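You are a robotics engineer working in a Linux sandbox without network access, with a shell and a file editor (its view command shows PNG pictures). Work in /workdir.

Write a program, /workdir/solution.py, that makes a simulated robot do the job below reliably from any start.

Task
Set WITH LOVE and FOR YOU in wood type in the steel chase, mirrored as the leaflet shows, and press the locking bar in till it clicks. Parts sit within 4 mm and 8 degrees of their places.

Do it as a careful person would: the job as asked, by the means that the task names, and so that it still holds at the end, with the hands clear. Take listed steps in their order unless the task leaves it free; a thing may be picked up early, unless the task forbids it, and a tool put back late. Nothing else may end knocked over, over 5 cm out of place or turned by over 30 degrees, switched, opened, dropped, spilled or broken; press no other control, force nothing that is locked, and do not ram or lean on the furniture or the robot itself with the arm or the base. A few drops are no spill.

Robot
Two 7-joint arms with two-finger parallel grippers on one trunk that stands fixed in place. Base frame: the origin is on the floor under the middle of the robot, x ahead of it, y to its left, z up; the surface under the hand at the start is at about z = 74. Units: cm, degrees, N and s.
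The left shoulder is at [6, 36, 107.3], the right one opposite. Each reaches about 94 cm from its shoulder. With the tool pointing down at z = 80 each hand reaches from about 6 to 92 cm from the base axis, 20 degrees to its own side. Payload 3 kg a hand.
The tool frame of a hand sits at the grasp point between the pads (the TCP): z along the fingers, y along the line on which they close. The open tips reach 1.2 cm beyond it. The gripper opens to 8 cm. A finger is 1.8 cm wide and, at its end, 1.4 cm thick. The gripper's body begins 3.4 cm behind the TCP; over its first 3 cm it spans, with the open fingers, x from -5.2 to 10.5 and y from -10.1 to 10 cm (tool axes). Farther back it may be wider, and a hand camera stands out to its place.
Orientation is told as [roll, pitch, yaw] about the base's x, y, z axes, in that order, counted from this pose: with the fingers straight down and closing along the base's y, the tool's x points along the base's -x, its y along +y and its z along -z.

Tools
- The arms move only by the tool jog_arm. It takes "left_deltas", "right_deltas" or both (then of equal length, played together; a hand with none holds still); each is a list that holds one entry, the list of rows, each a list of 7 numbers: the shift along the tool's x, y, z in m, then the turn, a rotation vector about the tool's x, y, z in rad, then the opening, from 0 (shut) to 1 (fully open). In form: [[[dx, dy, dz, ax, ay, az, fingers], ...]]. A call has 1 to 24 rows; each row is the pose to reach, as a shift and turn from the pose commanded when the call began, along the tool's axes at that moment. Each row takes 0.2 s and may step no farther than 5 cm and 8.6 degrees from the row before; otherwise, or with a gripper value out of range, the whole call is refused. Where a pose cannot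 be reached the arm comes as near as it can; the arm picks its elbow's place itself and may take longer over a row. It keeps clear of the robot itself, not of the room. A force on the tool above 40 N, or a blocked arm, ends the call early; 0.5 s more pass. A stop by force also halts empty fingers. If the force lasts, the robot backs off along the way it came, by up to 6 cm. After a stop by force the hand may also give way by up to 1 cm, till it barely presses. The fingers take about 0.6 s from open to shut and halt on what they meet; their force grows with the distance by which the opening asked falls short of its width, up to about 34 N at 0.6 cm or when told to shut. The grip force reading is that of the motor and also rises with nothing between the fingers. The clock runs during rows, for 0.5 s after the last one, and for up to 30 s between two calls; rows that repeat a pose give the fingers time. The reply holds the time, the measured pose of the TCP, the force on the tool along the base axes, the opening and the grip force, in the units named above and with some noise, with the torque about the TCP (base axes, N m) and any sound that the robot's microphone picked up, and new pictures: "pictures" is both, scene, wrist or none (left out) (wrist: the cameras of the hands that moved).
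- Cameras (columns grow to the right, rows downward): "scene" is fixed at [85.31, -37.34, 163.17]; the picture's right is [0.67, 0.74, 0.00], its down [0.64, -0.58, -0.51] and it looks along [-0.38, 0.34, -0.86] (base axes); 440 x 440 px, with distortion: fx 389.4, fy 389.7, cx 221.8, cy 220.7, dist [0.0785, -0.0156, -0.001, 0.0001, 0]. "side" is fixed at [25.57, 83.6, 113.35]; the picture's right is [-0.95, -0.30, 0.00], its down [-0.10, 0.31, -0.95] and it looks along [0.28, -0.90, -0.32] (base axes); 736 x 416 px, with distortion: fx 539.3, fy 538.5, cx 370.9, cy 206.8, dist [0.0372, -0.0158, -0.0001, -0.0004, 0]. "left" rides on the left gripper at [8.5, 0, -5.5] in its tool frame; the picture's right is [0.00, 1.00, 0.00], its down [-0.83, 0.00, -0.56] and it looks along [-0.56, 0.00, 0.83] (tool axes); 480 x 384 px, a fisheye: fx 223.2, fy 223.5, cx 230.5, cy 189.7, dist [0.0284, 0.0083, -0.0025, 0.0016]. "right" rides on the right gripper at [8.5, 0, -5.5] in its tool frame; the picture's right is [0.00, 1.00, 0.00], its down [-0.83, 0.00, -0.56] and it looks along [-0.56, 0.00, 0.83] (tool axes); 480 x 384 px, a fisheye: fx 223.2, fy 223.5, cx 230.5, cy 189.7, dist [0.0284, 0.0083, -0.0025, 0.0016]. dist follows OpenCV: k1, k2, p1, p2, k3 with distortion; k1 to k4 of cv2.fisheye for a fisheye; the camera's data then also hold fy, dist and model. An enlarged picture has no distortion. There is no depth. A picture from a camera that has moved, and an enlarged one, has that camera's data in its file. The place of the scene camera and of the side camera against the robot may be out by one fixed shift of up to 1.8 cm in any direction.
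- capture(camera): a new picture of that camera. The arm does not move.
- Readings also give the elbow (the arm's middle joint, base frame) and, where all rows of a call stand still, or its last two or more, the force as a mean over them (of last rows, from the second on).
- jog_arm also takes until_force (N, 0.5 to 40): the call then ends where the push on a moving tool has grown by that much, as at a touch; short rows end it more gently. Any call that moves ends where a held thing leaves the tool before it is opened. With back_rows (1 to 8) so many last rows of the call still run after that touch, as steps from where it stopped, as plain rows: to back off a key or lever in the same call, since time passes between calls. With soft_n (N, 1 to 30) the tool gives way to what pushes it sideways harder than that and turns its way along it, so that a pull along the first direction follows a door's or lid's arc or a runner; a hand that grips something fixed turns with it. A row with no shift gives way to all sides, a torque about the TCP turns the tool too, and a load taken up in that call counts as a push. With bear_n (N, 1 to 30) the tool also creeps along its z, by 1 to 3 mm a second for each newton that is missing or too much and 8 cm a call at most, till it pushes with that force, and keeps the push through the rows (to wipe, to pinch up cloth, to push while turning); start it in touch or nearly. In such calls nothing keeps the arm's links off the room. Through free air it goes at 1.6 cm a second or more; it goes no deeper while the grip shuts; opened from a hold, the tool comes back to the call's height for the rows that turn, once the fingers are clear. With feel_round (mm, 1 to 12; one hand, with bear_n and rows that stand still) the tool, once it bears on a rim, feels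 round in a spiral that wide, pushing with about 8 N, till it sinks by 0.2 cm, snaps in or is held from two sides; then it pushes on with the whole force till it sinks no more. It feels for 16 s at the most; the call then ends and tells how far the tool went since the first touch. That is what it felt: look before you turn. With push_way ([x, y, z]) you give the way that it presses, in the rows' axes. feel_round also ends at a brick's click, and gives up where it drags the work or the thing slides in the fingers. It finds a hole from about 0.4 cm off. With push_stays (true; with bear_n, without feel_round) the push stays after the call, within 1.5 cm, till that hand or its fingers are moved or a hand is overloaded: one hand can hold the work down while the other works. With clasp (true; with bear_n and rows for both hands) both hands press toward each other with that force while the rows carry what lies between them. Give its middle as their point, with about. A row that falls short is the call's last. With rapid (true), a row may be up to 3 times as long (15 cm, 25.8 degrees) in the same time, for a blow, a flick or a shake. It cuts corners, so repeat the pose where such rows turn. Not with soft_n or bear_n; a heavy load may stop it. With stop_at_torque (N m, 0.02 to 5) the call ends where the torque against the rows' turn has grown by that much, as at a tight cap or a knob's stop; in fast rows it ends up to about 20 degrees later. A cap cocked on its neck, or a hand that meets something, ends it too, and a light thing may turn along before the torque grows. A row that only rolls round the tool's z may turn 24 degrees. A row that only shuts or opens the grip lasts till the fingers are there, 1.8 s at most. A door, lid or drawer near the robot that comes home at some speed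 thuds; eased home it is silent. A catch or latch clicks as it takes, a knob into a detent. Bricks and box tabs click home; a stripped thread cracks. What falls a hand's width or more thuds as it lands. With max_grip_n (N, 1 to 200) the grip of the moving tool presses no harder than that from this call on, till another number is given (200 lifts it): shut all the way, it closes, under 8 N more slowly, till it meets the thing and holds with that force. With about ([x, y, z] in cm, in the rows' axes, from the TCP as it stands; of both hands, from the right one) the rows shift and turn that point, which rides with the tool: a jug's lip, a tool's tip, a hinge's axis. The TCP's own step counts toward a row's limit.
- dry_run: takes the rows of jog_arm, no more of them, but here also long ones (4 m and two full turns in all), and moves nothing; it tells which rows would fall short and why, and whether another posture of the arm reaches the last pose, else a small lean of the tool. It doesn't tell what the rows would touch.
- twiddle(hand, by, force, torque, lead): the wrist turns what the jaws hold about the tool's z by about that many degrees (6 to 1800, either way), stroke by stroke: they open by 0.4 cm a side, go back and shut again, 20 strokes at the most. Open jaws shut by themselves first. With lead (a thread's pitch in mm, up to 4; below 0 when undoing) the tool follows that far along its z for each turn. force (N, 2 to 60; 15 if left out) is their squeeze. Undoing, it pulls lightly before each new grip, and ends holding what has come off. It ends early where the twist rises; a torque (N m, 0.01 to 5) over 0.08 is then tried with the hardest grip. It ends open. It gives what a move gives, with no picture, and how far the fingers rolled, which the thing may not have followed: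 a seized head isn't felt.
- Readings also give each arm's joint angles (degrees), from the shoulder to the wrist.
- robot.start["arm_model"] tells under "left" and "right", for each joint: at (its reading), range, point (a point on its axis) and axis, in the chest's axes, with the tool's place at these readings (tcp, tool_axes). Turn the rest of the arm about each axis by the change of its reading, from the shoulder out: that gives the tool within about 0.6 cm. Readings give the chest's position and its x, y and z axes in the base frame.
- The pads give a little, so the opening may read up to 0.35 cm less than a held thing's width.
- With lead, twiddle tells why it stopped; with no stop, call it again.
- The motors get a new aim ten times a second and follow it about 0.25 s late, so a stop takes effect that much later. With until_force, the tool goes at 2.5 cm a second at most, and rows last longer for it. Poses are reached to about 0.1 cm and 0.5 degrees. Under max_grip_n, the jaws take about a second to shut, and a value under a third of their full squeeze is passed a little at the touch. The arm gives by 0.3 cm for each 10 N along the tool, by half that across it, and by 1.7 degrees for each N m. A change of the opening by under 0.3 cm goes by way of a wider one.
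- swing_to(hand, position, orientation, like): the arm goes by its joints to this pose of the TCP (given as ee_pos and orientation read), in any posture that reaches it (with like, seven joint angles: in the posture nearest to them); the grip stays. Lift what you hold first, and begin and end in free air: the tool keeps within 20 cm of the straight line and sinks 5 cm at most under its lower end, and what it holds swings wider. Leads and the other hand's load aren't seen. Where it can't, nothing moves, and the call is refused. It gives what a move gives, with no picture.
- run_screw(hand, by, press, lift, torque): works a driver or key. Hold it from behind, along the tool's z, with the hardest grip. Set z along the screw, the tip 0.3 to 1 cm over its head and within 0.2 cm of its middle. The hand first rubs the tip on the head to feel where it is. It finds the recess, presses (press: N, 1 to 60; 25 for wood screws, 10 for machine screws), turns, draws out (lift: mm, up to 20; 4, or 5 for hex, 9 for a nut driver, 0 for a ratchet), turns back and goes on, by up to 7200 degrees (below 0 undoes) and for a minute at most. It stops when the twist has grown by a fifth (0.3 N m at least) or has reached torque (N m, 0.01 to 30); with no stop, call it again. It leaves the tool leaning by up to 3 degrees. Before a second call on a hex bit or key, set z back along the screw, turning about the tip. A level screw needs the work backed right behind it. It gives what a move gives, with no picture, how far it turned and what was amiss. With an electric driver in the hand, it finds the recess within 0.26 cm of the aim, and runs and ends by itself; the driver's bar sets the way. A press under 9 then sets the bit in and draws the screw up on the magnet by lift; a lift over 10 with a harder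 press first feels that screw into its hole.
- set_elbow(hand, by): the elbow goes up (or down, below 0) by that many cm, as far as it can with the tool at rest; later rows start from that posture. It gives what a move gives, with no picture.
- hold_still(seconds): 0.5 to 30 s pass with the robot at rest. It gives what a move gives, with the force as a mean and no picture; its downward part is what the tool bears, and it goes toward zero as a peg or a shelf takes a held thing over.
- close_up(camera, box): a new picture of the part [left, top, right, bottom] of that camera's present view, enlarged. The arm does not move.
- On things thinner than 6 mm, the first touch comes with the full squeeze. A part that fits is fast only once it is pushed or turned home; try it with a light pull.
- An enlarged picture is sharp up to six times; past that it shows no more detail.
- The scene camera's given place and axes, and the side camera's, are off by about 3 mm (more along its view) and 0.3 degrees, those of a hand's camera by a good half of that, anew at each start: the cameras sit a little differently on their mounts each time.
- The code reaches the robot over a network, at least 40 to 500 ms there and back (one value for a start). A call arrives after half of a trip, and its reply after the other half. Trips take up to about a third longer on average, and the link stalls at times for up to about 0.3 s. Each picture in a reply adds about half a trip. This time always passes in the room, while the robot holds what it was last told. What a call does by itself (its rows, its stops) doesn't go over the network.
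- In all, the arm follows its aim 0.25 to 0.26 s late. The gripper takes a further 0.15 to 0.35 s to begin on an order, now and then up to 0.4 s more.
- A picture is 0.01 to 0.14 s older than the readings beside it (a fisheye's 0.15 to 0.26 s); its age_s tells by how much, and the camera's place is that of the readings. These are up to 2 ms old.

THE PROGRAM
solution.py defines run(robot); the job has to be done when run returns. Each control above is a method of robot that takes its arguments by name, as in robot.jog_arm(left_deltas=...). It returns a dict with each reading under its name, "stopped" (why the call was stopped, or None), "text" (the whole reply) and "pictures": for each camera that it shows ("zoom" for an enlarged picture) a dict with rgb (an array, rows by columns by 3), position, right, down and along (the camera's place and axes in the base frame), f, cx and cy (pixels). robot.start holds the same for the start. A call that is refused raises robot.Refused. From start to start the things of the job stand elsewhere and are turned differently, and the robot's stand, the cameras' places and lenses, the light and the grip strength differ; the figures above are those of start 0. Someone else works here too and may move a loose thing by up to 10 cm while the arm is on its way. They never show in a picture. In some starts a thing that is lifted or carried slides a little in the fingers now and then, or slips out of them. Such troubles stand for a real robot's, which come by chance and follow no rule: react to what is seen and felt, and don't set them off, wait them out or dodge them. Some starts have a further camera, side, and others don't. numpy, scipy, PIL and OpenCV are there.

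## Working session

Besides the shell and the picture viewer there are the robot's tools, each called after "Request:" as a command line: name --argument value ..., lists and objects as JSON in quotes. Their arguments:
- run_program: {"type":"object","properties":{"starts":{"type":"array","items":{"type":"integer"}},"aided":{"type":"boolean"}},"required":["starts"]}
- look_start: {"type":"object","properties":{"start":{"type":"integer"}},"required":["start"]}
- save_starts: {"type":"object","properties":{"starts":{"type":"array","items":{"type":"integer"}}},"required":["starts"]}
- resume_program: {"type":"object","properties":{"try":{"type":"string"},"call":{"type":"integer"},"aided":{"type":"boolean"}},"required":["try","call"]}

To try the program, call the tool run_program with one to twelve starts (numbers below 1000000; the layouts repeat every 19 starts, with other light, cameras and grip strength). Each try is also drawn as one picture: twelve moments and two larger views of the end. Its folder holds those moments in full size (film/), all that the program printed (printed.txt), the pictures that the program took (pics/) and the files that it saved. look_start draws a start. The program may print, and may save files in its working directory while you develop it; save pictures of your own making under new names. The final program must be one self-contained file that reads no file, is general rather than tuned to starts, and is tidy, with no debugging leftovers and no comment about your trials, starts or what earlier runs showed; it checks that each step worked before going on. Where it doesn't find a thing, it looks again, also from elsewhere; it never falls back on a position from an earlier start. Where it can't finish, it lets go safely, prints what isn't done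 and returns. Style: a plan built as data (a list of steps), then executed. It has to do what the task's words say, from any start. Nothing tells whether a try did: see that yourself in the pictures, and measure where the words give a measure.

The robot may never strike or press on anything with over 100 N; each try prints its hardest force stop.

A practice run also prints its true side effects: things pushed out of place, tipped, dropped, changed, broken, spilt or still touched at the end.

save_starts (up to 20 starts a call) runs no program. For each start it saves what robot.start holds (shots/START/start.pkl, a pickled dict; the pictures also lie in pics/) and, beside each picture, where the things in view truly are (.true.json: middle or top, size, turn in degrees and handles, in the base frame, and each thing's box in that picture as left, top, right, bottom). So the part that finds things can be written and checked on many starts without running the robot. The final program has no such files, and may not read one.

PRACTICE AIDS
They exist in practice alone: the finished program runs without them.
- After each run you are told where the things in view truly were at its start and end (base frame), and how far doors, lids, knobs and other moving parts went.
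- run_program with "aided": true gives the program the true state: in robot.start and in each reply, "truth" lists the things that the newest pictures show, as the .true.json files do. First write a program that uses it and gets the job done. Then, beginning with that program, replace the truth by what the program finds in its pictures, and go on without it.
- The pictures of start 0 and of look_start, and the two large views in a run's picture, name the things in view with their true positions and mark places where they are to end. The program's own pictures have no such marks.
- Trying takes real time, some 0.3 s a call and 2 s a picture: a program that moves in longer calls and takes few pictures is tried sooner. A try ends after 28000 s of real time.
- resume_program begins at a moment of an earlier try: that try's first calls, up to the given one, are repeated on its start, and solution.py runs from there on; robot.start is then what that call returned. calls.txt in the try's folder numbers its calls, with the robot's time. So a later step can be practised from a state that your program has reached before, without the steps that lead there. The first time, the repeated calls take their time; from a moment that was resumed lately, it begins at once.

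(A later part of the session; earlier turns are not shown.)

```bash
cd /workdir; cat src/a_base.py src/b_const.py src/c_view.py src/cc_fit.py
```

```text
"""Sets WITH LOVE and FOR YOU in wood type, mirrored, and locks the two lines in the chase.

PLAN lists the parts with their places. The hands' cameras find the chase and read every block by
its outline and its face. Each part is taken up, turned face up if need be, felt into its place and
looked at there. After a setback the robot takes stock and goes on with the first open step.
"""
import contextlib
import functools
import itertools
import re
from dataclasses import dataclass, field, replace

import cv2
import numpy as np
from scipy.optimize import linprog, minimize
from scipy.spatial.transform import Rotation

UP = np.array([0.0, 0.0, 1.0])
DOWNWARD = np.diag([-1.0, 1.0, -1.0])  # the tool's axes at orientation [0, 0, 0]


class Trouble(Exception):
    """A step did not work out; the text says how."""


def turn(axis, degrees):
    return Rotation.from_euler(axis, degrees, degrees=True).as_matrix()


def from_rotvec(vector):
    return Rotation.from_rotvec(vector).as_matrix()


def to_rotvec(matrix):
    return Rotation.from_matrix(matrix).as_rotvec()


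def angle_between(a, b):
    """The turn in degrees that takes one set of axes to the other."""
    return np.degrees(np.arccos(np.clip((np.sum(a * b) - 1) / 2, -1, 1)))


def least_turn(a, b):
    """The smallest rotation that takes one direction to another."""
    return Rotation.align_vectors([b], [a])[0].as_matrix()


def nearest_axis(axes, direction):
    both = np.hstack([axes, -axes])
    return both[:, np.argmax(direction @ both)]


def wrap(degrees):
    return (degrees + 180) % 360 - 180


def heading(vector):
    return np.degrees(np.arctan2(vector[1], vector[0]))


def unit(vector):
    return vector / np.linalg.norm(vector, axis=-1, keepdims=True)


def tool_axes(yaw, lean=0.0):
    """Fingers down at this yaw; a lean above zero raises the hand's camera."""
    return turn('z', yaw) @ DOWNWARD @ turn('y', lean)


@dataclass
class Pose:
    p: np.ndarray
    R: np.ndarray = field(default_factory=lambda: np.eye(3))

    def __matmul__(self, other):
        return Pose(self.p + self.R @ other.p, self.R @ other.R)

    def inverse(self):
        return Pose(-self.R.T @ self.p, self.R.T)

    def out(self, points):
        """Points of this frame, told in the outer frame."""
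        return np.asarray(points, float) @ self.R.T + self.p

    def into(self, points):
        """Points of the outer frame, told in this frame."""
        return (np.asarray(points, float) - self.p) @ self.R

    def shifted(self, by):
        return Pose(self.p + by, self.R)

    def raised(self, by):
        return self.shifted(UP * by)

    def backed(self, by):
        """A tool pose drawn back along its fingers."""
        return self.shifted(-self.R[:, 2] * by)


def box_corners(half):
    return np.array(list(itertools.product((-1, 1), repeat=3))) * half


# ---------------------------------------------------------------- the hand and the parts, in cm

TIP = 1.22           # the fingertips reach this far beyond the TCP
FINGER_WIDTH = 1.8
FINGER_THICKNESS = 1.4
FULL_OPENING = 8.0
WRIST = 21.0         # behind the TCP
REACH = (26, 82)     # from the shoulder to the wrist
GIVE = np.array([0.015, 0.015, 0.03])  # of the arm, for each newton along the tool's axes

# The chase's frame: origin in the middle, level with the top of its walls; x across the lines.
CHASE_INSIDE = np.array([4.42, 9.29])  # half sides
CHASE_WALL = 1.23
CHASE_DEPTH = 0.9
NOTCH_X, NOTCH_HALF, NOTCH_DEPTH = -0.94, 0.84, 0.72
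MAT_BELOW, TABLE_BELOW = 1.2, 2.1      # under the top of the chase's walls
LEAFLET_HALF = np.array([16.0, 22.5, 8.0])  # up the sheet, across it, and into its stand

SPACING_BAR, LOCKING_BAR = 'spacing bar', 'locking bar'
BARS = {SPACING_BAR: ('brown', (19.9, 1.6, 1.2)), LOCKING_BAR: ('green', (18.4, 1.8, 1.2))}
KNOB_WIDTH, KNOB_HEIGHT = 1.6, 2.0
KNOB_MIDDLE = 2.0  # of its head, over the middle of the bar

TABLE_HEIGHT = 74.0  # roughly
FAR_LINE, NEAR_LINE, LOCKING_X = 1.34, -3.08, 3.4
FAR_PLAY = (-0.2, 1.7)  # the far line is set with room for the fingers, and pushed home at the end
BELOW_RIM = 0.75     # a part that is less high over the bed has entered its slot
CHASE_ERROR = 0.04   # the most by which its edges may typically miss the model's
MOST_SETBACKS = 6    # at one step
HOVER = 6.0          # the hand looks at a thing from this far over its hold

# Where the left hand stands to look, from the chase: offset, yaw and lean. The right is mirrored.
CHASE_STATIONS = [((-13, 12, 22), 0, 0), ((-3, 0, 13), 10, 10), ((0, 2, 14), 90, 0),
                  ((-1, 0, 16), 90, 30), ((0, 0, 12), 170, 0)]
SURVEY_STATIONS = [((-16, 20, 22), 0), ((-5, 32, 22), 90), ((4, 22, 22), 170)]
PROOF_STATIONS = [(3, 0, 0), (-1, -5, 90)]  # x, y from the blocks that are looked at, and yaw
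# Where the TCP may stand, in the tool's axes, from a block that is studied.
STUDY_OFFSETS = np.array([(3, 0, -7), (0, 0, -8), (3, 0, -12), (-2, 0, -12), (0, 0, -18)], float)


# ---------------------------------------------------------------- pictures

CUT_SCALE = 30  # pixels to the cm in a cutout

# Each material as margins that are all above zero where a pixel has its colour. red and yellow
# are log(R/G) and log(G/B), dark is minus the log brightness, all counted from the mat's colour.
MATERIALS = {
    'wood': lambda red, yellow, dark: (8 * (red + yellow - 0.2 - 0.2 * np.clip(dark, -0.45, 0)),
                                       10 * (yellow - 1.15 * red + 0.03), 15 * (red + 0.01),
                                       3 * (1.7 - dark)),
    'brown': lambda red, yellow, dark: (10 * (red - 0.14), 10 * (1.15 * red - 0.03 - yellow),
                                        15 * yellow, 5 * (0.55 - red)),
    'green': lambda red, yellow, dark: (10 * (yellow - red - 0.13), 10 * (-red - 0.11)),
    'brass': lambda red, yellow, dark: (5 * (yellow - 0.42), 10 * (red + 0.05)),
    'red': lambda red, yellow, dark: (3 * (red - 0.55), 3 * (red - 2.5 * yellow - 0.3)),
    'ink': lambda red, yellow, dark: (3 * (dark - 0.55), 4 * (0.25 - red - yellow)),
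}
BLENDS = {'face': ('ink', 'red'), 'coloured': ('wood', 'brown', 'green', 'red')}
# The two colour channels whose difference steps up at the border of a material.
CHANNELS = {'wood': (1, 2), 'brown': (0, 1), 'green': (1, 0)}


@dataclass
class Eye:
    """What has been learnt about a hand's camera."""
    mount: Pose                      # as given, in the tool's frame
    error: Pose = field(default_factory=lambda: Pose(np.zeros(3)))
    tint: np.ndarray = field(default_factory=lambda: np.zeros(3))  # log colour of the mat


def camera_pose(picture):
    axes = np.stack([picture['right'], picture['down'], picture['along']], axis=1)
    return Pose(np.array(picture['position'], float), Rotation.from_matrix(axes).as_matrix())


def behind_hand(lens, points, opening):
    """Whether the fingers or the palm hide points from the lens, all in the tool's frame."""
    ray, hidden = points - lens, False
    for x in (1.1, -1.1):
        share = (lens[0] - x) / np.maximum(-ray[..., 0], 1e-6)
        out = np.abs(lens[1] + ray[..., 1] * share) - opening / 2
        up = TIP - (lens[2] + ray[..., 2] * share)
        finger = (up > -0.3) & (out > -0.15) & (out < FINGER_THICKNESS + 0.4 + 0.4 * up)
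        hidden = hidden | (share < 1) & (finger | (up > 3.9) & (x > 0))
    return hidden


class View:
    """A picture of a hand's camera, with its geometry and its colour maps."""

    def __init__(self, picture, eye, opening, given=None):
        self.rgb = np.asarray(picture['rgb'])
        self.eye, self.opening = eye, opening
        self.given = given or camera_pose(picture)
        self.tool = self.given @ eye.mount.inverse()
        self.focal = np.array([picture['f'], picture.get('fy', picture['f'])])
        self.centre = np.array([picture['cx'], picture['cy']])
        self.fisheye = picture['dist'] if picture.get('model') == 'fisheye' else None
        self.size = np.array(self.rgb.shape[1::-1])
        self.maps = {}

    @property
    def pose(self):
        return self.given @ self.eye.error

    def sharpness(self, point):
        """Pixels to the cm at a point."""
        return self.focal[0] / np.linalg.norm(point - self.pose.p, axis=-1)

    def project(self, points):
        local = self.pose.into(points)
        across, depth = local[..., :2], local[..., 2:]
        if self.fisheye is None:
            return self.centre + self.focal * across / np.maximum(depth, 1e-3)
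        radius = np.linalg.norm(across, axis=-1, keepdims=True) + 1e-9
        angle = np.arctan2(radius, depth)
        bent = angle * np.polyval([*self.fisheye[::-1], 1], angle ** 2)
        return self.centre + self.focal * across * bent / radius

    def shows(self, points):
        """Whether points lie in the picture, clear of the hand."""
        pixels = self.project(points)
        inside = np.all((pixels > 1) & (pixels < self.size - 2), axis=-1)
        if self.fisheye is not None:
            inside &= np.linalg.norm(pixels - self.centre, axis=-1) < 1.1 * self.focal[0]
        return inside & ~behind_hand(self.eye.mount.p, self.tool.into(points), self.opening)

    def paint(self, image, outlines, value):
        loops = [np.round(self.project(loop).clip(-2000, 2000) * 16).astype(np.int32)
                 for loop in outlines]
        cv2.fillPoly(image, loops, value, shift=4)

    def paint_solid(self, image, corners, value):
        pixels = np.round(self.project(corners).clip(-2000, 2000) * 16).astype(np.int32)
        cv2.fillConvexPoly(image, cv2.convexHull(pixels), value, shift=4)

    def cover(self, things, rim=1):
        """A mask of the pixels that these things take, with a rim of so many pixels."""
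        image = np.zeros(self.size[::-1], np.uint8)
        for thing in things:
            for pose, half in thing.boxes():
                corners = pose.out(box_corners(half))
                if self.pose.into(corners)[:, 2].min() > 0:
                    self.paint_solid(image, corners, 1)
        return cv2.dilate(image, np.ones((2 * rim + 1, 2 * rim + 1)))

    def sample(self, image, points):
        """Values of an image of this view at a two-dimensional array of points."""
        pixels = self.project(points).astype(np.float32)
        return cv2.remap(image, pixels, None, cv2.INTER_LINEAR, borderMode=cv2.BORDER_REPLICATE)

    def map(self, name):
        """How much each pixel looks like this material, from 0 to 1."""
        if name not in self.maps:
            self.maps[name] = self.judge(name)
        return self.maps[name]

    def judge(self, name):
        if name in BLENDS:
            return np.max([self.map(part) for part in BLENDS[name]], axis=0)
        smooth = cv2.GaussianBlur(self.rgb.astype(np.float32), (0, 0), 0.7)
        logs = np.log(smooth + 6) - self.eye.tint.astype(np.float32)
        dark = -logs.mean(axis=2)
        if name == 'dark':  # not bounded: minus the brightness, that of the mat being 1
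            return -np.exp(-dark)
        red, yellow = logs[..., 0] - logs[..., 1], logs[..., 1] - logs[..., 2]
        red = np.where(smooth[..., 0] > 250, np.maximum(red, yellow / 2), red)  # cut off in a gleam
        margins = MATERIALS[name](red, yellow, dark)
        rough = np.clip(0.5 + np.min(margins, axis=0), 0, 1)
        if self.fisheye is not None or name not in CHANNELS:
            return rough
        # Blur leaves a border half way up the step in colour.
        square, mask = np.ones((5, 5)), (rough > 0.5).astype(np.uint8)
        step = np.subtract(*(np.exp(logs[..., k]) for k in CHANNELS[name]))
        low, high = cv2.erode(step, square), cv2.dilate(step, square)
        border = (step - low) / np.maximum(high - low, 0.04)
        return np.where(cv2.erode(mask, square), 1, border * cv2.dilate(mask, np.ones((3, 3))))


class Cutout(View):
    """The part of a view round a point, as a camera aimed there would show it."""

    def __init__(self, view, point, radius):
        camera, side = view.pose, int(2 * radius * CUT_SCALE)
        distance = np.linalg.norm(point - camera.p)
        along = (point - camera.p) / distance
        right = unit(np.cross(camera.R[:, 1], along))
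        self.given = Pose(camera.p, np.stack([right, np.cross(along, right), along], axis=1))
        self.eye, self.fisheye, self.maps = Eye(None, tint=view.eye.tint), None, {}
        self.focal = np.full(2, CUT_SCALE * distance)
        self.centre, self.size = np.full(2, (side - 1) / 2), np.full(2, side)
        cells = side // 2
        half = (side / 2) * (1 - 1 / cells) / CUT_SCALE
        sheet = level_grid((0, 0), (half, half), distance, 2 * half / (cells - 1))
        sheet = self.given.out(sheet.swapaxes(0, 1))
        pixels = cv2.resize(view.project(sheet).astype(np.float32), (2 * side, 2 * side))
        self.rgb = cv2.resize(cv2.remap(view.rgb, pixels, None, cv2.INTER_LINEAR), (side, side),
                              interpolation=cv2.INTER_AREA)
        self.usable = cv2.resize(view.shows(sheet).astype(np.float32), (side, side)) > 0.99

    @property
    def pose(self):
        return self.given

    def shows(self, points):
        pixels = np.round(self.project(points)).astype(int)
        inside = np.all((pixels > 1) & (pixels < self.size - 2), axis=-1)
        pixels = pixels.clip(0, self.size - 1)
        return inside & self.usable[pixels[..., 1], pixels[..., 0]]


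def level_grid(centre, half, z, step):
    """Points of a level plane; x runs along the first index and y along the second."""
    xs, ys = (c + np.arange(-h, h + step / 2, step) for c, h in zip(centre, half))
    return np.stack([*np.meshgrid(xs, ys, indexing='ij'), np.full((len(xs), len(ys)), z)], -1)


def patches(mask, grid):
    """The points of a grid, grouped by the connected parts of a mask."""
    count, labels = cv2.connectedComponents(mask.astype(np.uint8))
    return [grid[labels == k] for k in range(1, count)]


def morph(mask, operation, width):
    disc = cv2.getStructuringElement(cv2.MORPH_ELLIPSE, (width, width))
    return cv2.morphologyEx(mask.astype(np.uint8), operation, disc) > 0


def seen_share(views, grid, test):
    """For each point, the share of the views showing it in which it passes a test."""
    shown = np.array([view.shows(grid) for view in views])
    passed = np.array([test(view) for view in views])
    return (shown * passed).sum(0) / np.maximum(shown.sum(0), 1)


# ---------------------------------------------------------------- fitting models to edges

def edge(start, end, out, facing, spacing, trim=0.08):
    """Rows of point, tangent, the way out of the material, and two ways that face the viewer."""
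    start, end = np.array(start, float), np.array(end, float)
    count = max(1, round(np.linalg.norm(end - start) / spacing))
    shares = trim + (1 - 2 * trim) * (np.arange(count) + 0.5) / count
    tangent = unit(end - start)
    return [[start + s * (end - start), tangent, out, *facing] for s in shares]


@functools.cache
def unit_box_edges(counts):
    rows, axes = [], np.eye(3)
    for a, b, c in itertools.permutations(range(3)):
        for seen, hidden in itertools.product((axes[a], -axes[a]), (axes[b], -axes[b])):
            rows += edge(seen + hidden - axes[c], seen + hidden + axes[c], hidden,
                         (seen, -hidden), 2 / counts[c])
    return np.array(rows, float)


def box_edges(half):
    """Edges of a box; each counts where it is a part of the outline."""
    rows = unit_box_edges(tuple(np.round(6 * half ** 0.6).astype(int))).copy()
    rows[:, 0] *= half
    return rows


def outline_points(view, pose, edges):
    """The points of a model's edges that a view shows as borders, and the ways across them."""
    points = pose.out(edges[:, 0])
    tangent, out, first, second = (edges[:, k] @ pose.R.T for k in range(1, 5))
    sight = unit(view.pose.p - points)
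    used = (np.sum(first * sight, 1) > 0.02) & (np.sum(second * sight, 1) > 0)
    used &= view.shows(points)
    across = unit(np.cross(tangent[used], sight[used]))
    return points[used], across * np.where(np.sum(across * out[used], 1) < 0, -1, 1)[:, None]


def probe(view, material, pose, edges, reach):
    """Looks across a model's edges for the material's border.

    Gives the edge points, the directions looked along and how far off the border was found."""
    points, across = outline_points(view, pose, edges)
    if not len(points):
        return points, across, np.zeros(0)
    step = max(0.6 / view.sharpness(pose.p), reach / 20)
    offsets = step * np.arange(-int(reach / step) - 3, int(reach / step) + 4)
    values = view.sample(view.map(material), points[:, None] + offsets[:, None] * across[:, None])
    drop, offsets = values[:, :-4] - values[:, 4:], offsets[2:-2]
    best = np.argmax(drop / (1 + (offsets / reach) ** 2), axis=1)
    peak = drop[np.arange(len(best)), best]
    near = np.abs(np.arange(len(offsets)) - best[:, None]) <= 3
    weights = near * np.maximum(drop - 0.5 * peak[:, None], 0) + 1e-9
    found = peak > (0.1 if material == 'dark' else 0.25)
    return points[found], across[found], (weights @ offsets / weights.sum(1))[found]


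def robust_solve(rows, gaps, prior_rows, prior_gaps, scale):
    """Least squares in which far-off edge points count little. Priors come ready weighted."""
    step = np.zeros(prior_rows.shape[1])
    for widen in (3, 1.5, 1):
        weights = 1 / (1 + ((gaps - rows @ step) / (scale * widen)) ** 2) / (3 * scale) ** 2
        step = np.linalg.solve(rows.T @ (rows * weights[:, None]) + prior_rows.T @ prior_rows,
                               rows.T @ (gaps * weights) + prior_rows.T @ prior_gaps)
    return step


def motion_rows(points, across, centre):
    return np.hstack([across, np.cross(points - centre, across)])


def moved(pose, step):
    return Pose(pose.p + step[:3], from_rotvec(step[3:6]) @ pose.R)


def resting(floor, slack):
    """A prior that lays a box flat on a floor, to within slack."""
    def prior(pose, half):
        k = np.argmax(np.abs(pose.R[2]))
        tilt = np.cross(pose.R[:, k] * np.sign(pose.R[2, k]), UP)
        rows = np.zeros((3, 9))
        rows[0, 2], rows[0, 6 + k], rows[1, 3], rows[2, 4] = 1, -1, 1, 1
        return rows / slack, np.array([floor + half[k] - pose.p[2], tilt[0], tilt[1]]) / slack
    return prior


def near(anchor, shifts, turns, axes=np.eye(3)):
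    """A prior that keeps a box by an anchor: within so many cm along and degrees about axes."""
    weights = np.kron(np.eye(2), axes.T) / np.r_[shifts, np.radians(turns)][:, None]

    def prior(pose, _):
        gaps = np.r_[anchor.p - pose.p, to_rotvec(anchor.R @ pose.R.T)]
        return np.hstack([weights, np.zeros((6, 3))]), weights @ gaps
    return prior


def fit_box(views, material, pose, half, reaches, prior=None, play=0.0, edges=None):
    """Fits a box to the borders of a material; its half sides may change by about play."""
    usual = half
    for reach in reaches:
        outline = box_edges(half) if edges is None else edges
        points, across, gaps = map(np.concatenate, zip(
            *(probe(view, material, pose, outline, reach) for view in views)))
        local = pose.into(points)
        growth = np.sign(local) * (np.abs(local) > half - 1e-6) * (across @ pose.R)
        spread = np.r_[[0.6] * 3, [0.6 / half.max()] * 3, play + np.full(3, 1e-5)]
        priors, pulls = np.diag(1 / spread), np.r_[np.zeros(6), usual - half] / spread
        if prior:
            rows, wanted = prior(pose, half)
            priors, pulls = np.vstack([priors, rows]), np.r_[pulls, wanted]
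        step = robust_solve(np.hstack([motion_rows(points, across, pose.p), growth]), gaps,
                            priors, pulls, reach / 5)
        pose, half = moved(pose, step), np.clip(half + step[6:], 0.55 * usual, 1.6 * usual)
    return pose, half
```

```bash
cd /workdir; cat src/d_chase.py src/f_bench.py src/g_type.py
```

```text
# ---------------------------------------------------------------- the chase

@functools.cache
def chase_edges():
    (ix, iy), rows = CHASE_INSIDE, []
    ox, oy = CHASE_INSIDE + CHASE_WALL
    floor, x, y = -CHASE_DEPTH * UP, np.eye(3)[0], np.eye(3)[1]
    for s in (1, -1):
        rows += edge((s * ox, -oy, 0), (s * ox, oy, 0), s * x, (UP, -s * x), 0.6)
        rows += edge((-ox, s * oy, 0), (ox, s * oy, 0), s * y, (UP, -s * y), 0.3)
        inner = [((s * ix, 1 - iy, 0), (s * ix, iy - 1, 0), -s * x, 0.6),
                 ((0.7 - ix, s * iy, 0), (NOTCH_X - NOTCH_HALF, s * iy, 0), -s * y, 0.3),
                 ((NOTCH_X + NOTCH_HALF, s * iy, 0), (ix - 0.7, s * iy, 0), -s * y, 0.3)]
        for start, end, out, spacing in inner:
            rows += edge(start, end, out, (UP, -out), spacing)
            rows += edge(start + floor, end + floor, out, (UP, out), spacing)
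    return np.array(rows, float)


def spot_chase(view, z):
    """A rough pose of the chase, a dark frame of known size, or None."""
    step = 0.25
    grid = level_grid((55, 0), (34, 40), z - MAT_BELOW / 2, step)
    light = np.log(view.sample(view.rgb, grid).mean(axis=2, dtype=np.float32) + 10)
    window = level_grid((0, 0), (10, 13), 0, step)
    best, pose = 0.4, None
    for yaw in range(-30, 31, 3):
        local = np.abs(window @ turn('z', yaw))[..., :2]
        off_wall = np.max(local - CHASE_INSIDE - CHASE_WALL / 2, axis=-1)
        pattern = np.where(np.abs(off_wall) < CHASE_WALL / 2, -3.0, 1.0 * (np.abs(off_wall) < 2.4))
        scores = cv2.matchTemplate(light, pattern.astype(np.float32), cv2.TM_CCOEFF_NORMED)
        if scores.max() > best:
            corner = np.array(np.unravel_index(scores.argmax(), scores.shape))
            middle = tuple(corner + np.array(window.shape[:2]) // 2)
            best, pose = scores.max(), Pose(grid[middle] + UP * MAT_BELOW / 2, turn('z', yaw))
    return pose


def open_edges(view, chase, things):
    """The edges of the chase that none of these things hides in a view."""
    edges = chase_edges()
    return edges[view.sample(view.cover(things, 3), chase.out(edges[None, :, 0]))[0] == 0]


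def shows_chase(view, chase, things):
    """Whether a view has a fair part of the chase's edges where they should be."""
    edges = open_edges(view, chase, things)
    gaps = probe(view, 'dark', chase, edges, 0.5)[2]
    return np.sum(np.abs(gaps) < 0.15) >= 0.25 * len(outline_points(view, chase, edges)[0])


def align_chase(views, chase, things):
    """Shifts the chase to where the pictures have the most contrast across its edges."""
    shifts, contrast = level_grid((0, 0), (1.6, 1.6), 0, 0.2).reshape(-1, 3), 0
    for view in views:
        points, across = outline_points(view, chase, open_edges(view, chase, things))
        if len(points):
            sides = [shifts[:, None] + points + by * across for by in (-0.25, 0.25)]
            on_wall, off_wall = (view.sample(view.map('dark'), side).clip(-1) for side in sides)
            is_bare = sum(view.sample(view.map('coloured'), side) for side in sides) < 0.5
            contrast += np.sum(is_bare * np.clip(on_wall - off_wall, -0.5, 0.5), axis=1)
    return chase.shifted(shifts[np.argmax(contrast)]) if np.any(contrast) else chase


def fit_chase(views, chase, things, calibrate=False):
    """Fits the chase's pose, and if asked the errors of the cameras' mounts, to its edges.

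    Gives the pose and the typical distance of the edges from where the model has them."""
    eyes = list({id(view.eye): view.eye for view in views}.values()) if calibrate else []
    for reach in (0.5, 0.4, 0.3, 0.2, 0.12, 0.1, 0.1):
        rows, gaps = [], []
        for view in views:
            edges = open_edges(view, chase, things)
            points, across, found = probe(view, 'dark', chase, edges, reach)
            camera = view.pose
            own = -motion_rows(camera.into(points), across @ camera.R, 0)
            rows.append(np.hstack([motion_rows(points, across, chase.p)]
                                  + [own * (eye is view.eye) for eye in eyes]))
            gaps.append(found)
        rows, gaps = np.vstack(rows), np.concatenate(gaps)
        spread = [1, 1, 1e-4, 1e-5, 1e-5, 0.1]
        spread += [0.2, 0.2, 0.3, 0.003, 0.003, 0.003] * len(eyes)
        errors = [np.r_[eye.error.p, to_rotvec(eye.error.R)] for eye in eyes]
        pull = -np.concatenate([np.zeros(6), *errors])
        step = robust_solve(rows, gaps, np.diag(1 / np.array(spread)), pull / spread, reach / 6)
        chase = moved(chase, step)
        for eye, part in zip(eyes, step[6:].reshape(-1, 6)):
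            eye.error = eye.error @ Pose(part[:3], from_rotvec(part[3:]))
    return chase, np.median(np.abs(gaps)) if len(gaps) > 25 else np.inf


def mat_colour(view, chase):
    """The log colour of the mat round the chase."""
    grid = level_grid(chase.p[:2] - (2, 0), CHASE_INSIDE + (7, 10), chase.p[2] - MAT_BELOW, 0.5)
    clear = np.any(np.abs(chase.into(grid))[..., :2] > CHASE_INSIDE + 3, axis=-1) & view.shows(grid)
    logs = np.log(view.sample(cv2.blur(view.rgb.astype(np.float32), (3, 3)), grid)[clear] + 6)
    brightness = logs.mean(axis=1, keepdims=True)
    return np.median(logs - brightness, axis=0) + np.median(brightness)


# ---------------------------------------------------------------- the mat, the leaflet, the bars

@dataclass(eq=False)
class Slab:
    """A box that stays where it is."""
    pose: Pose
    half: np.ndarray

    def boxes(self):
        return [(self.pose, self.half)]


def box_distance(points, pose, half):
    """How far points are from a box; below zero inside it."""
    over = np.abs(pose.into(points)) - half
    return np.linalg.norm(np.maximum(over, 0), axis=-1) + np.minimum(over.max(axis=-1), 0)


def chase_walls(chase):
    slabs, (ix, iy) = [], CHASE_INSIDE
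    for s in (1, -1):
        for middle, half in (((s * (ix + CHASE_WALL / 2), 0), (CHASE_WALL / 2, iy + CHASE_WALL)),
                             ((0, s * (iy + CHASE_WALL / 2)), (ix, CHASE_WALL / 2))):
            slabs.append(Slab(chase @ Pose(np.array([*middle, -1.0])), np.array([*half, 1.0])))
    return slabs + [Slab(chase @ Pose(-UP * (CHASE_DEPTH + 1)), np.array([ix, iy, 1.0]))]


def find_mat_and_table(views, chase):
    """Outward from the chase it gets light where the mat ends, and dark where the table does."""
    local = level_grid((0, 0), (40, 70), -TABLE_BELOW, 0.25)
    grid, off_chase = chase.out(local), np.max(np.abs(local[..., :2]) - CHASE_INSIDE, axis=-1)
    levels = seen_share(views, grid, lambda view: view.sample(
        view.map('dark') * (view.map('wood') - 1), grid))
    dull = np.median(levels[(off_chase > 3) & (off_chase < 5)])
    light = levels > (dull + np.median(levels[levels > 1.2 * dull])) / 2
    mat, table = np.zeros((2, 2, 3)) + [(0, 0, -TABLE_BELOW), (0, 0, -MAT_BELOW)]
    for k, (end, way) in itertools.product((0, 1), enumerate((-1, 1))):
        band = np.abs(local[..., 1 - k].mean(k)) < (25, 15)[k]
        places = local[..., k].mean(1 - k) * way
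        shares = light.compress(band, 1 - k).mean(1 - k)
        rim = places[(places > CHASE_INSIDE[k] + 3) & (shares > 0.35)].min(initial=40)
        mat[end, k] = way * rim
        table[end, k] = way * places[(places > rim + 2) & (shares < 0.1)].min(initial=70)
    table[0, 2], table[1] = -50, (50, table[1, 1], 50)  # the leaflet hides the far edge
    mat, table = ((chase @ Pose((low + high) / 2), (high - low) / 2) for low, high in (mat, table))
    mat = fit_box(views, 'dark', *mat, (1.5, 1.0, 0.5), resting(chase.p[2] - TABLE_BELOW, 1e-3),
                  np.array([1, 1, 0]))
    return Slab(*mat), Slab(*table)


def find_leaflet(views, chase):
    """The leaflet leans back behind the chase: the plane on which its pictures agree."""
    def plane(back, yaw, lean):
        return Pose(chase.p + (back, 0, -TABLE_BELOW), turn('z', yaw) @ turn('y', lean - 90))

    def strokes(view, points, blur):
        """The upright strokes of the print, and where the view shows them."""
        shade = cv2.GaussianBlur(view.sample(view.map('dark'), points), (0, 0), blur)
        shown = morph(view.shows(points), cv2.MORPH_ERODE, 5)
        slope = np.gradient(shade, axis=1)
        return np.sign(slope) * np.sqrt(np.maximum(np.abs(slope) - 0.02, 0)), shown

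    def likeness(guess, sheet, blur):
        layers = [strokes(view, plane(*guess).out(sheet), blur) for view in views]
        pairs = [(a * both, b * both) for (a, one), (b, other) in itertools.combinations(layers, 2)
                 for both in [one & other]]
        return sum(a * b for a, b in pairs), sum(a * a + b * b for a, b in pairs) / 2

    def misfit(guess, blur):
        shared, whole = likeness(guess, middle_part, blur)
        return -shared.sum() / (whole.sum() + 1)

    middle_part = level_grid((16, 0), (14, 18), 0, 0.6)
    guesses = itertools.product(np.arange(8, 30, 1.0), (-8, 0, 8), range(10, 55, 5))
    best = min((minimize(misfit, guess, args=(0.7,), method='Nelder-Mead', options={
        'initial_simplex': guess + np.vstack([np.zeros(3), np.diag([1, 3, 3])]), 'xatol': 0.05})
        for guess in sorted(guesses, key=lambda guess: misfit(guess, 1.5))[:4]),
        key=lambda result: result.fun)
    if best.fun > -0.5:
        return None
    sheet = level_grid((16, 0), (14, 50), 0, 0.5)
    shared, whole = (part.sum(axis=0) for part in likeness(best.x, sheet, 0.7))
    printed = np.convolve(2 * shared - whole, np.ones(int(4 * LEAFLET_HALF[1]) - 7), 'same')
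    middle = sheet[0, printed > 0.98 * printed.max(), 1].mean()
    return Slab(plane(*best.x) @ Pose(np.array([LEAFLET_HALF[0], middle, 0.3 - LEAFLET_HALF[2]])),
                LEAFLET_HALF)


@dataclass(eq=False)
class Bar:
    """Its frame: origin in the middle of its body, x along it, z up."""
    sort: str
    pose: Pose
    rivals, stagings, most_misfit = (), 0, 0.45

    @property
    def material(self):
        return BARS[self.sort][0]

    @property
    def half(self):
        return np.array(BARS[self.sort][1]) / 2

    @property
    def upright(self):
        return self.pose.R[2, 2] > 0.8

    def boxes(self):
        knob = [(self.pose @ Pose(UP * (self.half[2] + KNOB_HEIGHT / 2)),
                 np.array([KNOB_WIDTH, KNOB_WIDTH, KNOB_HEIGHT]) / 2)]
        return [(self.pose, self.half)] + knob * (self.sort == LOCKING_BAR)

    def outlines(self):
        """Where its colour may end: round its body or, if the sides gleam, round its top."""
        body, up = box_edges(self.half), nearest_axis(np.eye(3), self.pose.R[2])
        top = body[body[:, 3] @ up == 1]
        top[:, 4] = up
        return body, top

    def roll_shown(self, views):
        """The quarter turn about its length that takes its knob to where these views show it."""
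        def score(roll):
            knob = level_grid((0, 0), (0.4, 0.4), KNOB_MIDDLE, 0.4) @ turn('x', roll).T
            grid = self.pose.out(knob)
            return seen_share(views, grid, lambda view: view.sample(view.map('brass'), grid)).mean()

        return max((0, 90, -90), key=lambda roll: score(roll) - 0.15 * bool(roll))

    def fitted(self, views, reaches, prior=None):
        poses = (fit_box(views, self.material, self.pose, self.half, reaches, prior, edges=edges)[0]
                 for edges in self.outlines())
        return min((replace(self, pose=pose) for pose in poses), key=lambda bar: bar.misfit(views))

    def count_met(self, views, edges):
        """At how many points of these edges its colour ends, and how many the views show."""
        met = shown = 0
        for view in views:
            gaps = probe(view, self.material, self.pose, edges, 0.4)[2]
            met += np.sum(np.abs(gaps) < 0.08 + 0.7 / view.sharpness(self.pose.p))
            shown += len(outline_points(view, self.pose, edges)[0])
        return met, shown

    def misfit(self, views):
        """The share of its outline that isn't where its colour ends, plus 1 if an end isn't."""
        whole = [self.count_met(views, edges) for edges in self.outlines()]
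        ends = [[self.count_met(views, edges[edges[:, 0, 0] == end]) for edges in self.outlines()]
                for end in (self.half[0], -self.half[0])]
        lacks_end = any(all(shown > 3 and met < 0.3 * shown for met, shown in end) for end in ends)
        return 1 - max(met / max(shown, 30) for met, shown in whole) + lacks_end


def spot_bar(sort, views, grid):
    """The bar of this sort, roughly, if it lies among the points of a grid."""
    material, (length, width, _) = BARS[sort]
    share = seen_share(views, grid, lambda view: view.sample(view.map(material), grid))
    step = grid[1, 0, 0] - grid[0, 0, 0]
    for part in sorted(patches(morph(share > 0.55, cv2.MORPH_CLOSE, int(3 / step)), grid),
                       key=len, reverse=True):
        middle, sides, angle = cv2.minAreaRect(part[:, :2].astype(np.float32))
        if 0.75 * length < max(sides) < 1.2 * length and min(sides) < 2.5 * width:
            yaw = angle if sides[0] > sides[1] else angle + 90
            return Bar(sort, Pose(np.array([*middle, np.median(part[:, 2])]), turn('z', yaw)))
    return None


# ---------------------------------------------------------------- the wood type

# A block's frame: origin in the middle of its body, y toward the letter's top, z out of its face.
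BLOCK_DEPTH, BODY_HEIGHT, SPACE_HEIGHT, RELIEF = 2.5, 2.12, 2.0, 0.18
SPACE, HEART = 'space', 'heart'
HALF_TURN_ALIKE = ('H', 'I', 'O', 'S', SPACE)


def both_sides(*right_half):
    return [*right_half, *((-x, y) for x, y in reversed(right_half) if x)]


# Each sort's width and the outlines of its face as it prints, in tenths of a mm.
SORTS = {
    SPACE: (139, []),
    HEART: (209, [both_sides((0, 58), (14, 76), (39, 86), (71, 80), (89, 55), (88, 20), (71, -8),
                             (28, -48), (0, -82))]),
    'A': (239, [both_sides((66, 103), (101, -103), (32, -103), (22, -69)),
                both_sides((0, 70), (24, -40))]),
    'E': (189, [[(-75, 103), (71, 103), (71, 67), (-4, 67), (-4, 21), (68, 21), (68, -13),
                 (-4, -13), (-4, -67), (75, -67), (75, -103), (-75, -103)]]),
    'F': (189, [[(-75, 103), (75, 103), (75, 67), (0, 67), (0, 27), (71, 27), (71, -8), (0, -8),
                 (0, -103), (-75, -103)]]),
    'H': (219, [both_sides((20, 27), (20, 103), (91, 103), (91, -103), (20, -103), (20, -8))]),
    'I': (129, [both_sides((36, 103), (36, -103))]),
    'L': (189, [[(-76, 103), (-4, 103), (-4, -70), (76, -70), (76, -103), (-76, -103)]]),
    'O': (219, [both_sides((31, 103), (78, 88), (92, 58), (92, -58), (78, -88), (31, -103)),
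                both_sides((0, 75), (20, 58), (20, -58), (0, -75))]),
    'R': (209, [[(-87, 103), (53, 103), (86, 79), (85, 30), (64, 7), (81, -17), (81, -103),
                 (17, -103), (17, -7), (-16, -7), (-16, -103), (-87, -103)],
                [(-16, 72), (22, 66), (22, 27), (-16, 22)]]),
    'S': (199, [[(-49, 101), (42, 101), (79, 73), (76, 43), (22, 46), (0, 75), (-24, 46), (73, -8),
                 (86, -55), (53, -102), (-44, -102), (-81, -75), (-83, -30), (-23, -33), (-2, -80),
                 (27, -41), (-74, 23), (-87, 67)]]),
    'T': (199, [both_sides((82, 103), (82, 67), (36, 67), (36, -103))]),
    'U': (219, [both_sides((0, -74), (20, -57), (20, 103), (92, 103), (92, -55), (77, -90),
                           (31, -102))]),
    'V': (219, [both_sides((0, -45), (28, 103), (92, 103), (50, -103))]),
    'W': (319, [both_sides((30, 103), (54, -33), (77, 103), (141, 103), (104, -103), (21, -103),
                           (0, 3))]),
    'Y': (209, [both_sides((0, 28), (22, 103), (87, 103), (34, -29), (32, -103))]),
}
QUARTER_TURNS = Rotation.create_group('O').as_matrix().round()


@functools.cache
def body_half(sort):
    return np.array([SORTS[sort][0] / 100, BLOCK_DEPTH,
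                     SPACE_HEIGHT if sort == SPACE else BODY_HEIGHT]) / 2


@functools.cache
def face_outlines(sort):
    """The mirrored outlines at the foot of the relief, each with the wood to its right."""
    loops = []
    for k, outline in enumerate(SORTS[sort][1]):
        loop = np.array([(-x / 100, y / 100, body_half(sort)[2]) for x, y in outline])
        anticlockwise = np.cross(loop, np.roll(loop, -1, axis=0))[:, 2].sum() > 0
        loops.append(loop if anticlockwise == (k == 0) else loop[::-1])
    return loops


@functools.cache
def block_edges(sort):
    """Where the wood ends: at the body's outline and against the relief."""
    rows = list(box_edges(body_half(sort)))
    for loop in face_outlines(sort):
        for start, end in zip(loop, np.roll(loop, -1, axis=0)):
            inward = np.cross(UP, unit(end - start))
            rows += edge(start, end, inward, (UP, -inward), 0.35, 0.15)
            rows += edge(start + UP * RELIEF, end + UP * RELIEF, inward, (UP, inward), 0.35, 0.15)
    return np.array(rows, float)


@dataclass(eq=False)
class Block:
    sort: str
    pose: Pose
    rivals: tuple = ()  # other guesses at it that the pictures don't rule out
    is_studied: bool = False
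    stagings: int = 0   # how often it has been put down in the open
    material, most_misfit = 'wood', 0.2

    @property
    def half(self):
        return body_half(self.sort)

    @property
    def upright(self):
        return self.pose.R[2, 2] > 0.8

    def boxes(self):
        relief = UP * RELIEF / 2 * (self.sort != SPACE)
        return [(self.pose @ Pose(relief), self.half + relief)]

    def labels(self, view):
        """A picture of it: 1 where wood shows, 2 where the relief does."""
        image = np.zeros(view.size[::-1], np.uint8)
        behind = self.pose.into(view.pose.p)[2] < self.half[2]
        if not behind:
            view.paint_solid(image, self.pose.out(box_corners(self.half)), 1)
        for rise in np.linspace(0, RELIEF, 3):
            view.paint(image, [self.pose.out(loop + UP * rise)
                               for loop in face_outlines(self.sort)], 2)
        if behind:
            view.paint_solid(image, self.pose.out(box_corners(self.half)), 1)
        return image

    def gain(self, views):
        """The area, in square cm, in which these cutouts bear it out, less where they don't."""
        total = 0.0
        for view in views:
            labels = self.labels(view) * view.usable
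            total += (2 * view.map('wood')[labels == 1] - 1).sum()
            total += (view.map('red' if self.sort == HEART else 'ink')[labels == 2] - 0.5).sum()
        face_down = self.sort != SPACE and self.pose.R[2, 2] < -0.8  # it looks like a space
        return total / CUT_SCALE ** 2 - 0.5 * face_down

    def misfit(self, views):
        """The share of wrong pixels in it and in a band round it."""
        wrong = area = 0
        for view in views:
            labels = self.labels(view)
            counted = (cv2.dilate(labels, np.ones((9, 9))) > 0) & view.usable
            wrong += np.sum(((view.map('wood') > 0.5) != (labels == 1)) & counted)
            area += np.sum((labels > 0) & view.usable)
        return wrong / area if area > 2 * CUT_SCALE ** 2 else 1.0

    def is_misread(self, views):
        """Whether these cutouts clearly show another sort, or this one another way up."""
        return any(not same_way_up(guess, self) and guess.gain(views) > self.gain(views) + 0.3
                   for guess in read_box(views, self.pose, self.half))

    def fitted(self, views, reaches, prior=None):
        pose, _ = fit_box(views, 'wood', self.pose, self.half, reaches, prior,
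                          edges=block_edges(self.sort))
        return replace(self, pose=pose)


def same_way_up(a, b):
    """Whether two guesses at one block come to the same, given the sort's symmetry."""
    cosines = np.sum(a.pose.R * b.pose.R, axis=0)
    if a.sort == SPACE:
        cosines = np.abs(cosines)
    elif a.sort in HALF_TURN_ALIKE:
        cosines[:2] = np.abs(cosines[:2])
    return a.sort == b.sort and cosines.min() > 0.8


def cutouts(views, point, others):
    """The sharpest part round a point from each standpoint, with the other things masked."""
    best, around = {}, point + box_corners(np.ones(3))
    for view in views:
        shown, standpoint = view.shows(around).sum(), tuple(view.given.p.round())
        sharpness = min(view.sharpness(point), CUT_SCALE)
        if shown >= 5 and sharpness > 16 and shown * sharpness > best.get(standpoint, (0,))[0]:
            best[standpoint] = shown * sharpness, view
    parts = [Cutout(view, point, 3.3) for _, view in list(best.values())[-5:]]
    for part in parts:
        part.usable &= part.cover(others) == 0
    return parts


def box_gain(views, pose, half):
    """The area of wood that a box covers in these cutouts, less that of the ground."""
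    gain = 0.0
    for view in views:
        wood = view.map('wood')
        ground = 1 - np.maximum(wood, view.map('face'))
        gain += (wood - ground)[(view.cover([Slab(pose, half)], 0) > 0) & view.usable].sum()
    return gain


def guess_box(views, seed, tilted):
    """The box of about a block's size that best fits the wood round a seed on the floor."""
    shapes = [(yaw, np.full(3, 1.1)) for yaw in range(0, 90, 30)]
    shapes += [(yaw, np.array([1.5, 1.1, 1.1])) for yaw in range(15, 180, 45)]
    tilts = [(22, way) for way in range(0, 360, 90)] if tilted else [(0, 0)]
    boxes = []
    for (yaw, half), (tilt, way) in itertools.product(shapes, tilts):
        pose = Pose(seed + UP * (1.4 if tilt else 1.1),
                    turn('z', yaw + way) @ turn('x', tilt) @ turn('z', -way))
        box = fit_box(views, 'wood', pose, half, (0.9, 0.7),
                      None if tilt else resting(seed[2], 0.07), 0.3)
        boxes.append(fit_box(views, 'wood', *box, (0.5, 0.3, 0.2), None, 0.2))
    return max(boxes, key=lambda box: box_gain(views, *box))


def read_box(views, pose, half):
    """Guesses at which sort a box is and which way up, with the best for each side as its face."""
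    guesses = [Block(sort, Pose(pose.p, pose.R @ axes)) for sort in SORTS for axes in QUARTER_TURNS
               if np.abs(np.abs(axes) @ body_half(sort) - half).max() < 0.25
               and (sort != SPACE or (pose.R @ axes)[2, 2] > -0.5)]
    best = []
    for guess in sorted(guesses, key=lambda guess: -guess.gain(views)):
        new_side = all(guess.pose.R[:, 2] @ other.pose.R[:, 2] < 0.8 for other in best)
        if new_side or len(best) < 6 and not any(same_way_up(guess, other) for other in best):
            best.append(guess)
    return [guess.fitted(views, (0.25, 0.15, 0.1)) for guess in best]


def identify(views, seed):
    """The block that stands at a seed on the floor, or None if none fits these cutouts."""
    if len(views) < 2:
        return None
    ranked = []
    for tilted in (False, True):
        ranked += [(guess.gain(views), guess)
                   for guess in read_box(views, *guess_box(views, seed, tilted))]
        ranked.sort(key=lambda pair: -pair[0])
        if ranked and ranked[0][1].misfit(views) < 0.09:
            break
    if not ranked or ranked[0][1].misfit(views) > 0.2:
        return None
    top, best = ranked[0]
    return replace(best, rivals=tuple(guess for gain, guess in ranked
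                                      if gain > top - 0.25 and not same_way_up(guess, best)))


def block_votes(views, grid, shown, known):
    """How much each point of a grid looks like the inside of a block that isn't known yet."""
    solid, fresh = [], []
    for view in views:
        taken, wood = view.cover(known), view.map('wood')
        filled = cv2.morphologyEx(np.maximum(wood, taken), cv2.MORPH_CLOSE, np.ones((3, 3)))
        solid.append(view.sample(np.maximum(filled, view.map('face')), grid))
        fresh.append(view.sample(wood * (1 - taken), grid))
    count = shown.sum(0)
    votes = np.where(shown, solid, 1).min(0) * (shown * fresh).sum(0) / np.maximum(count, 1)
    return cv2.GaussianBlur(votes * (count >= 2), (0, 0), 2)
```

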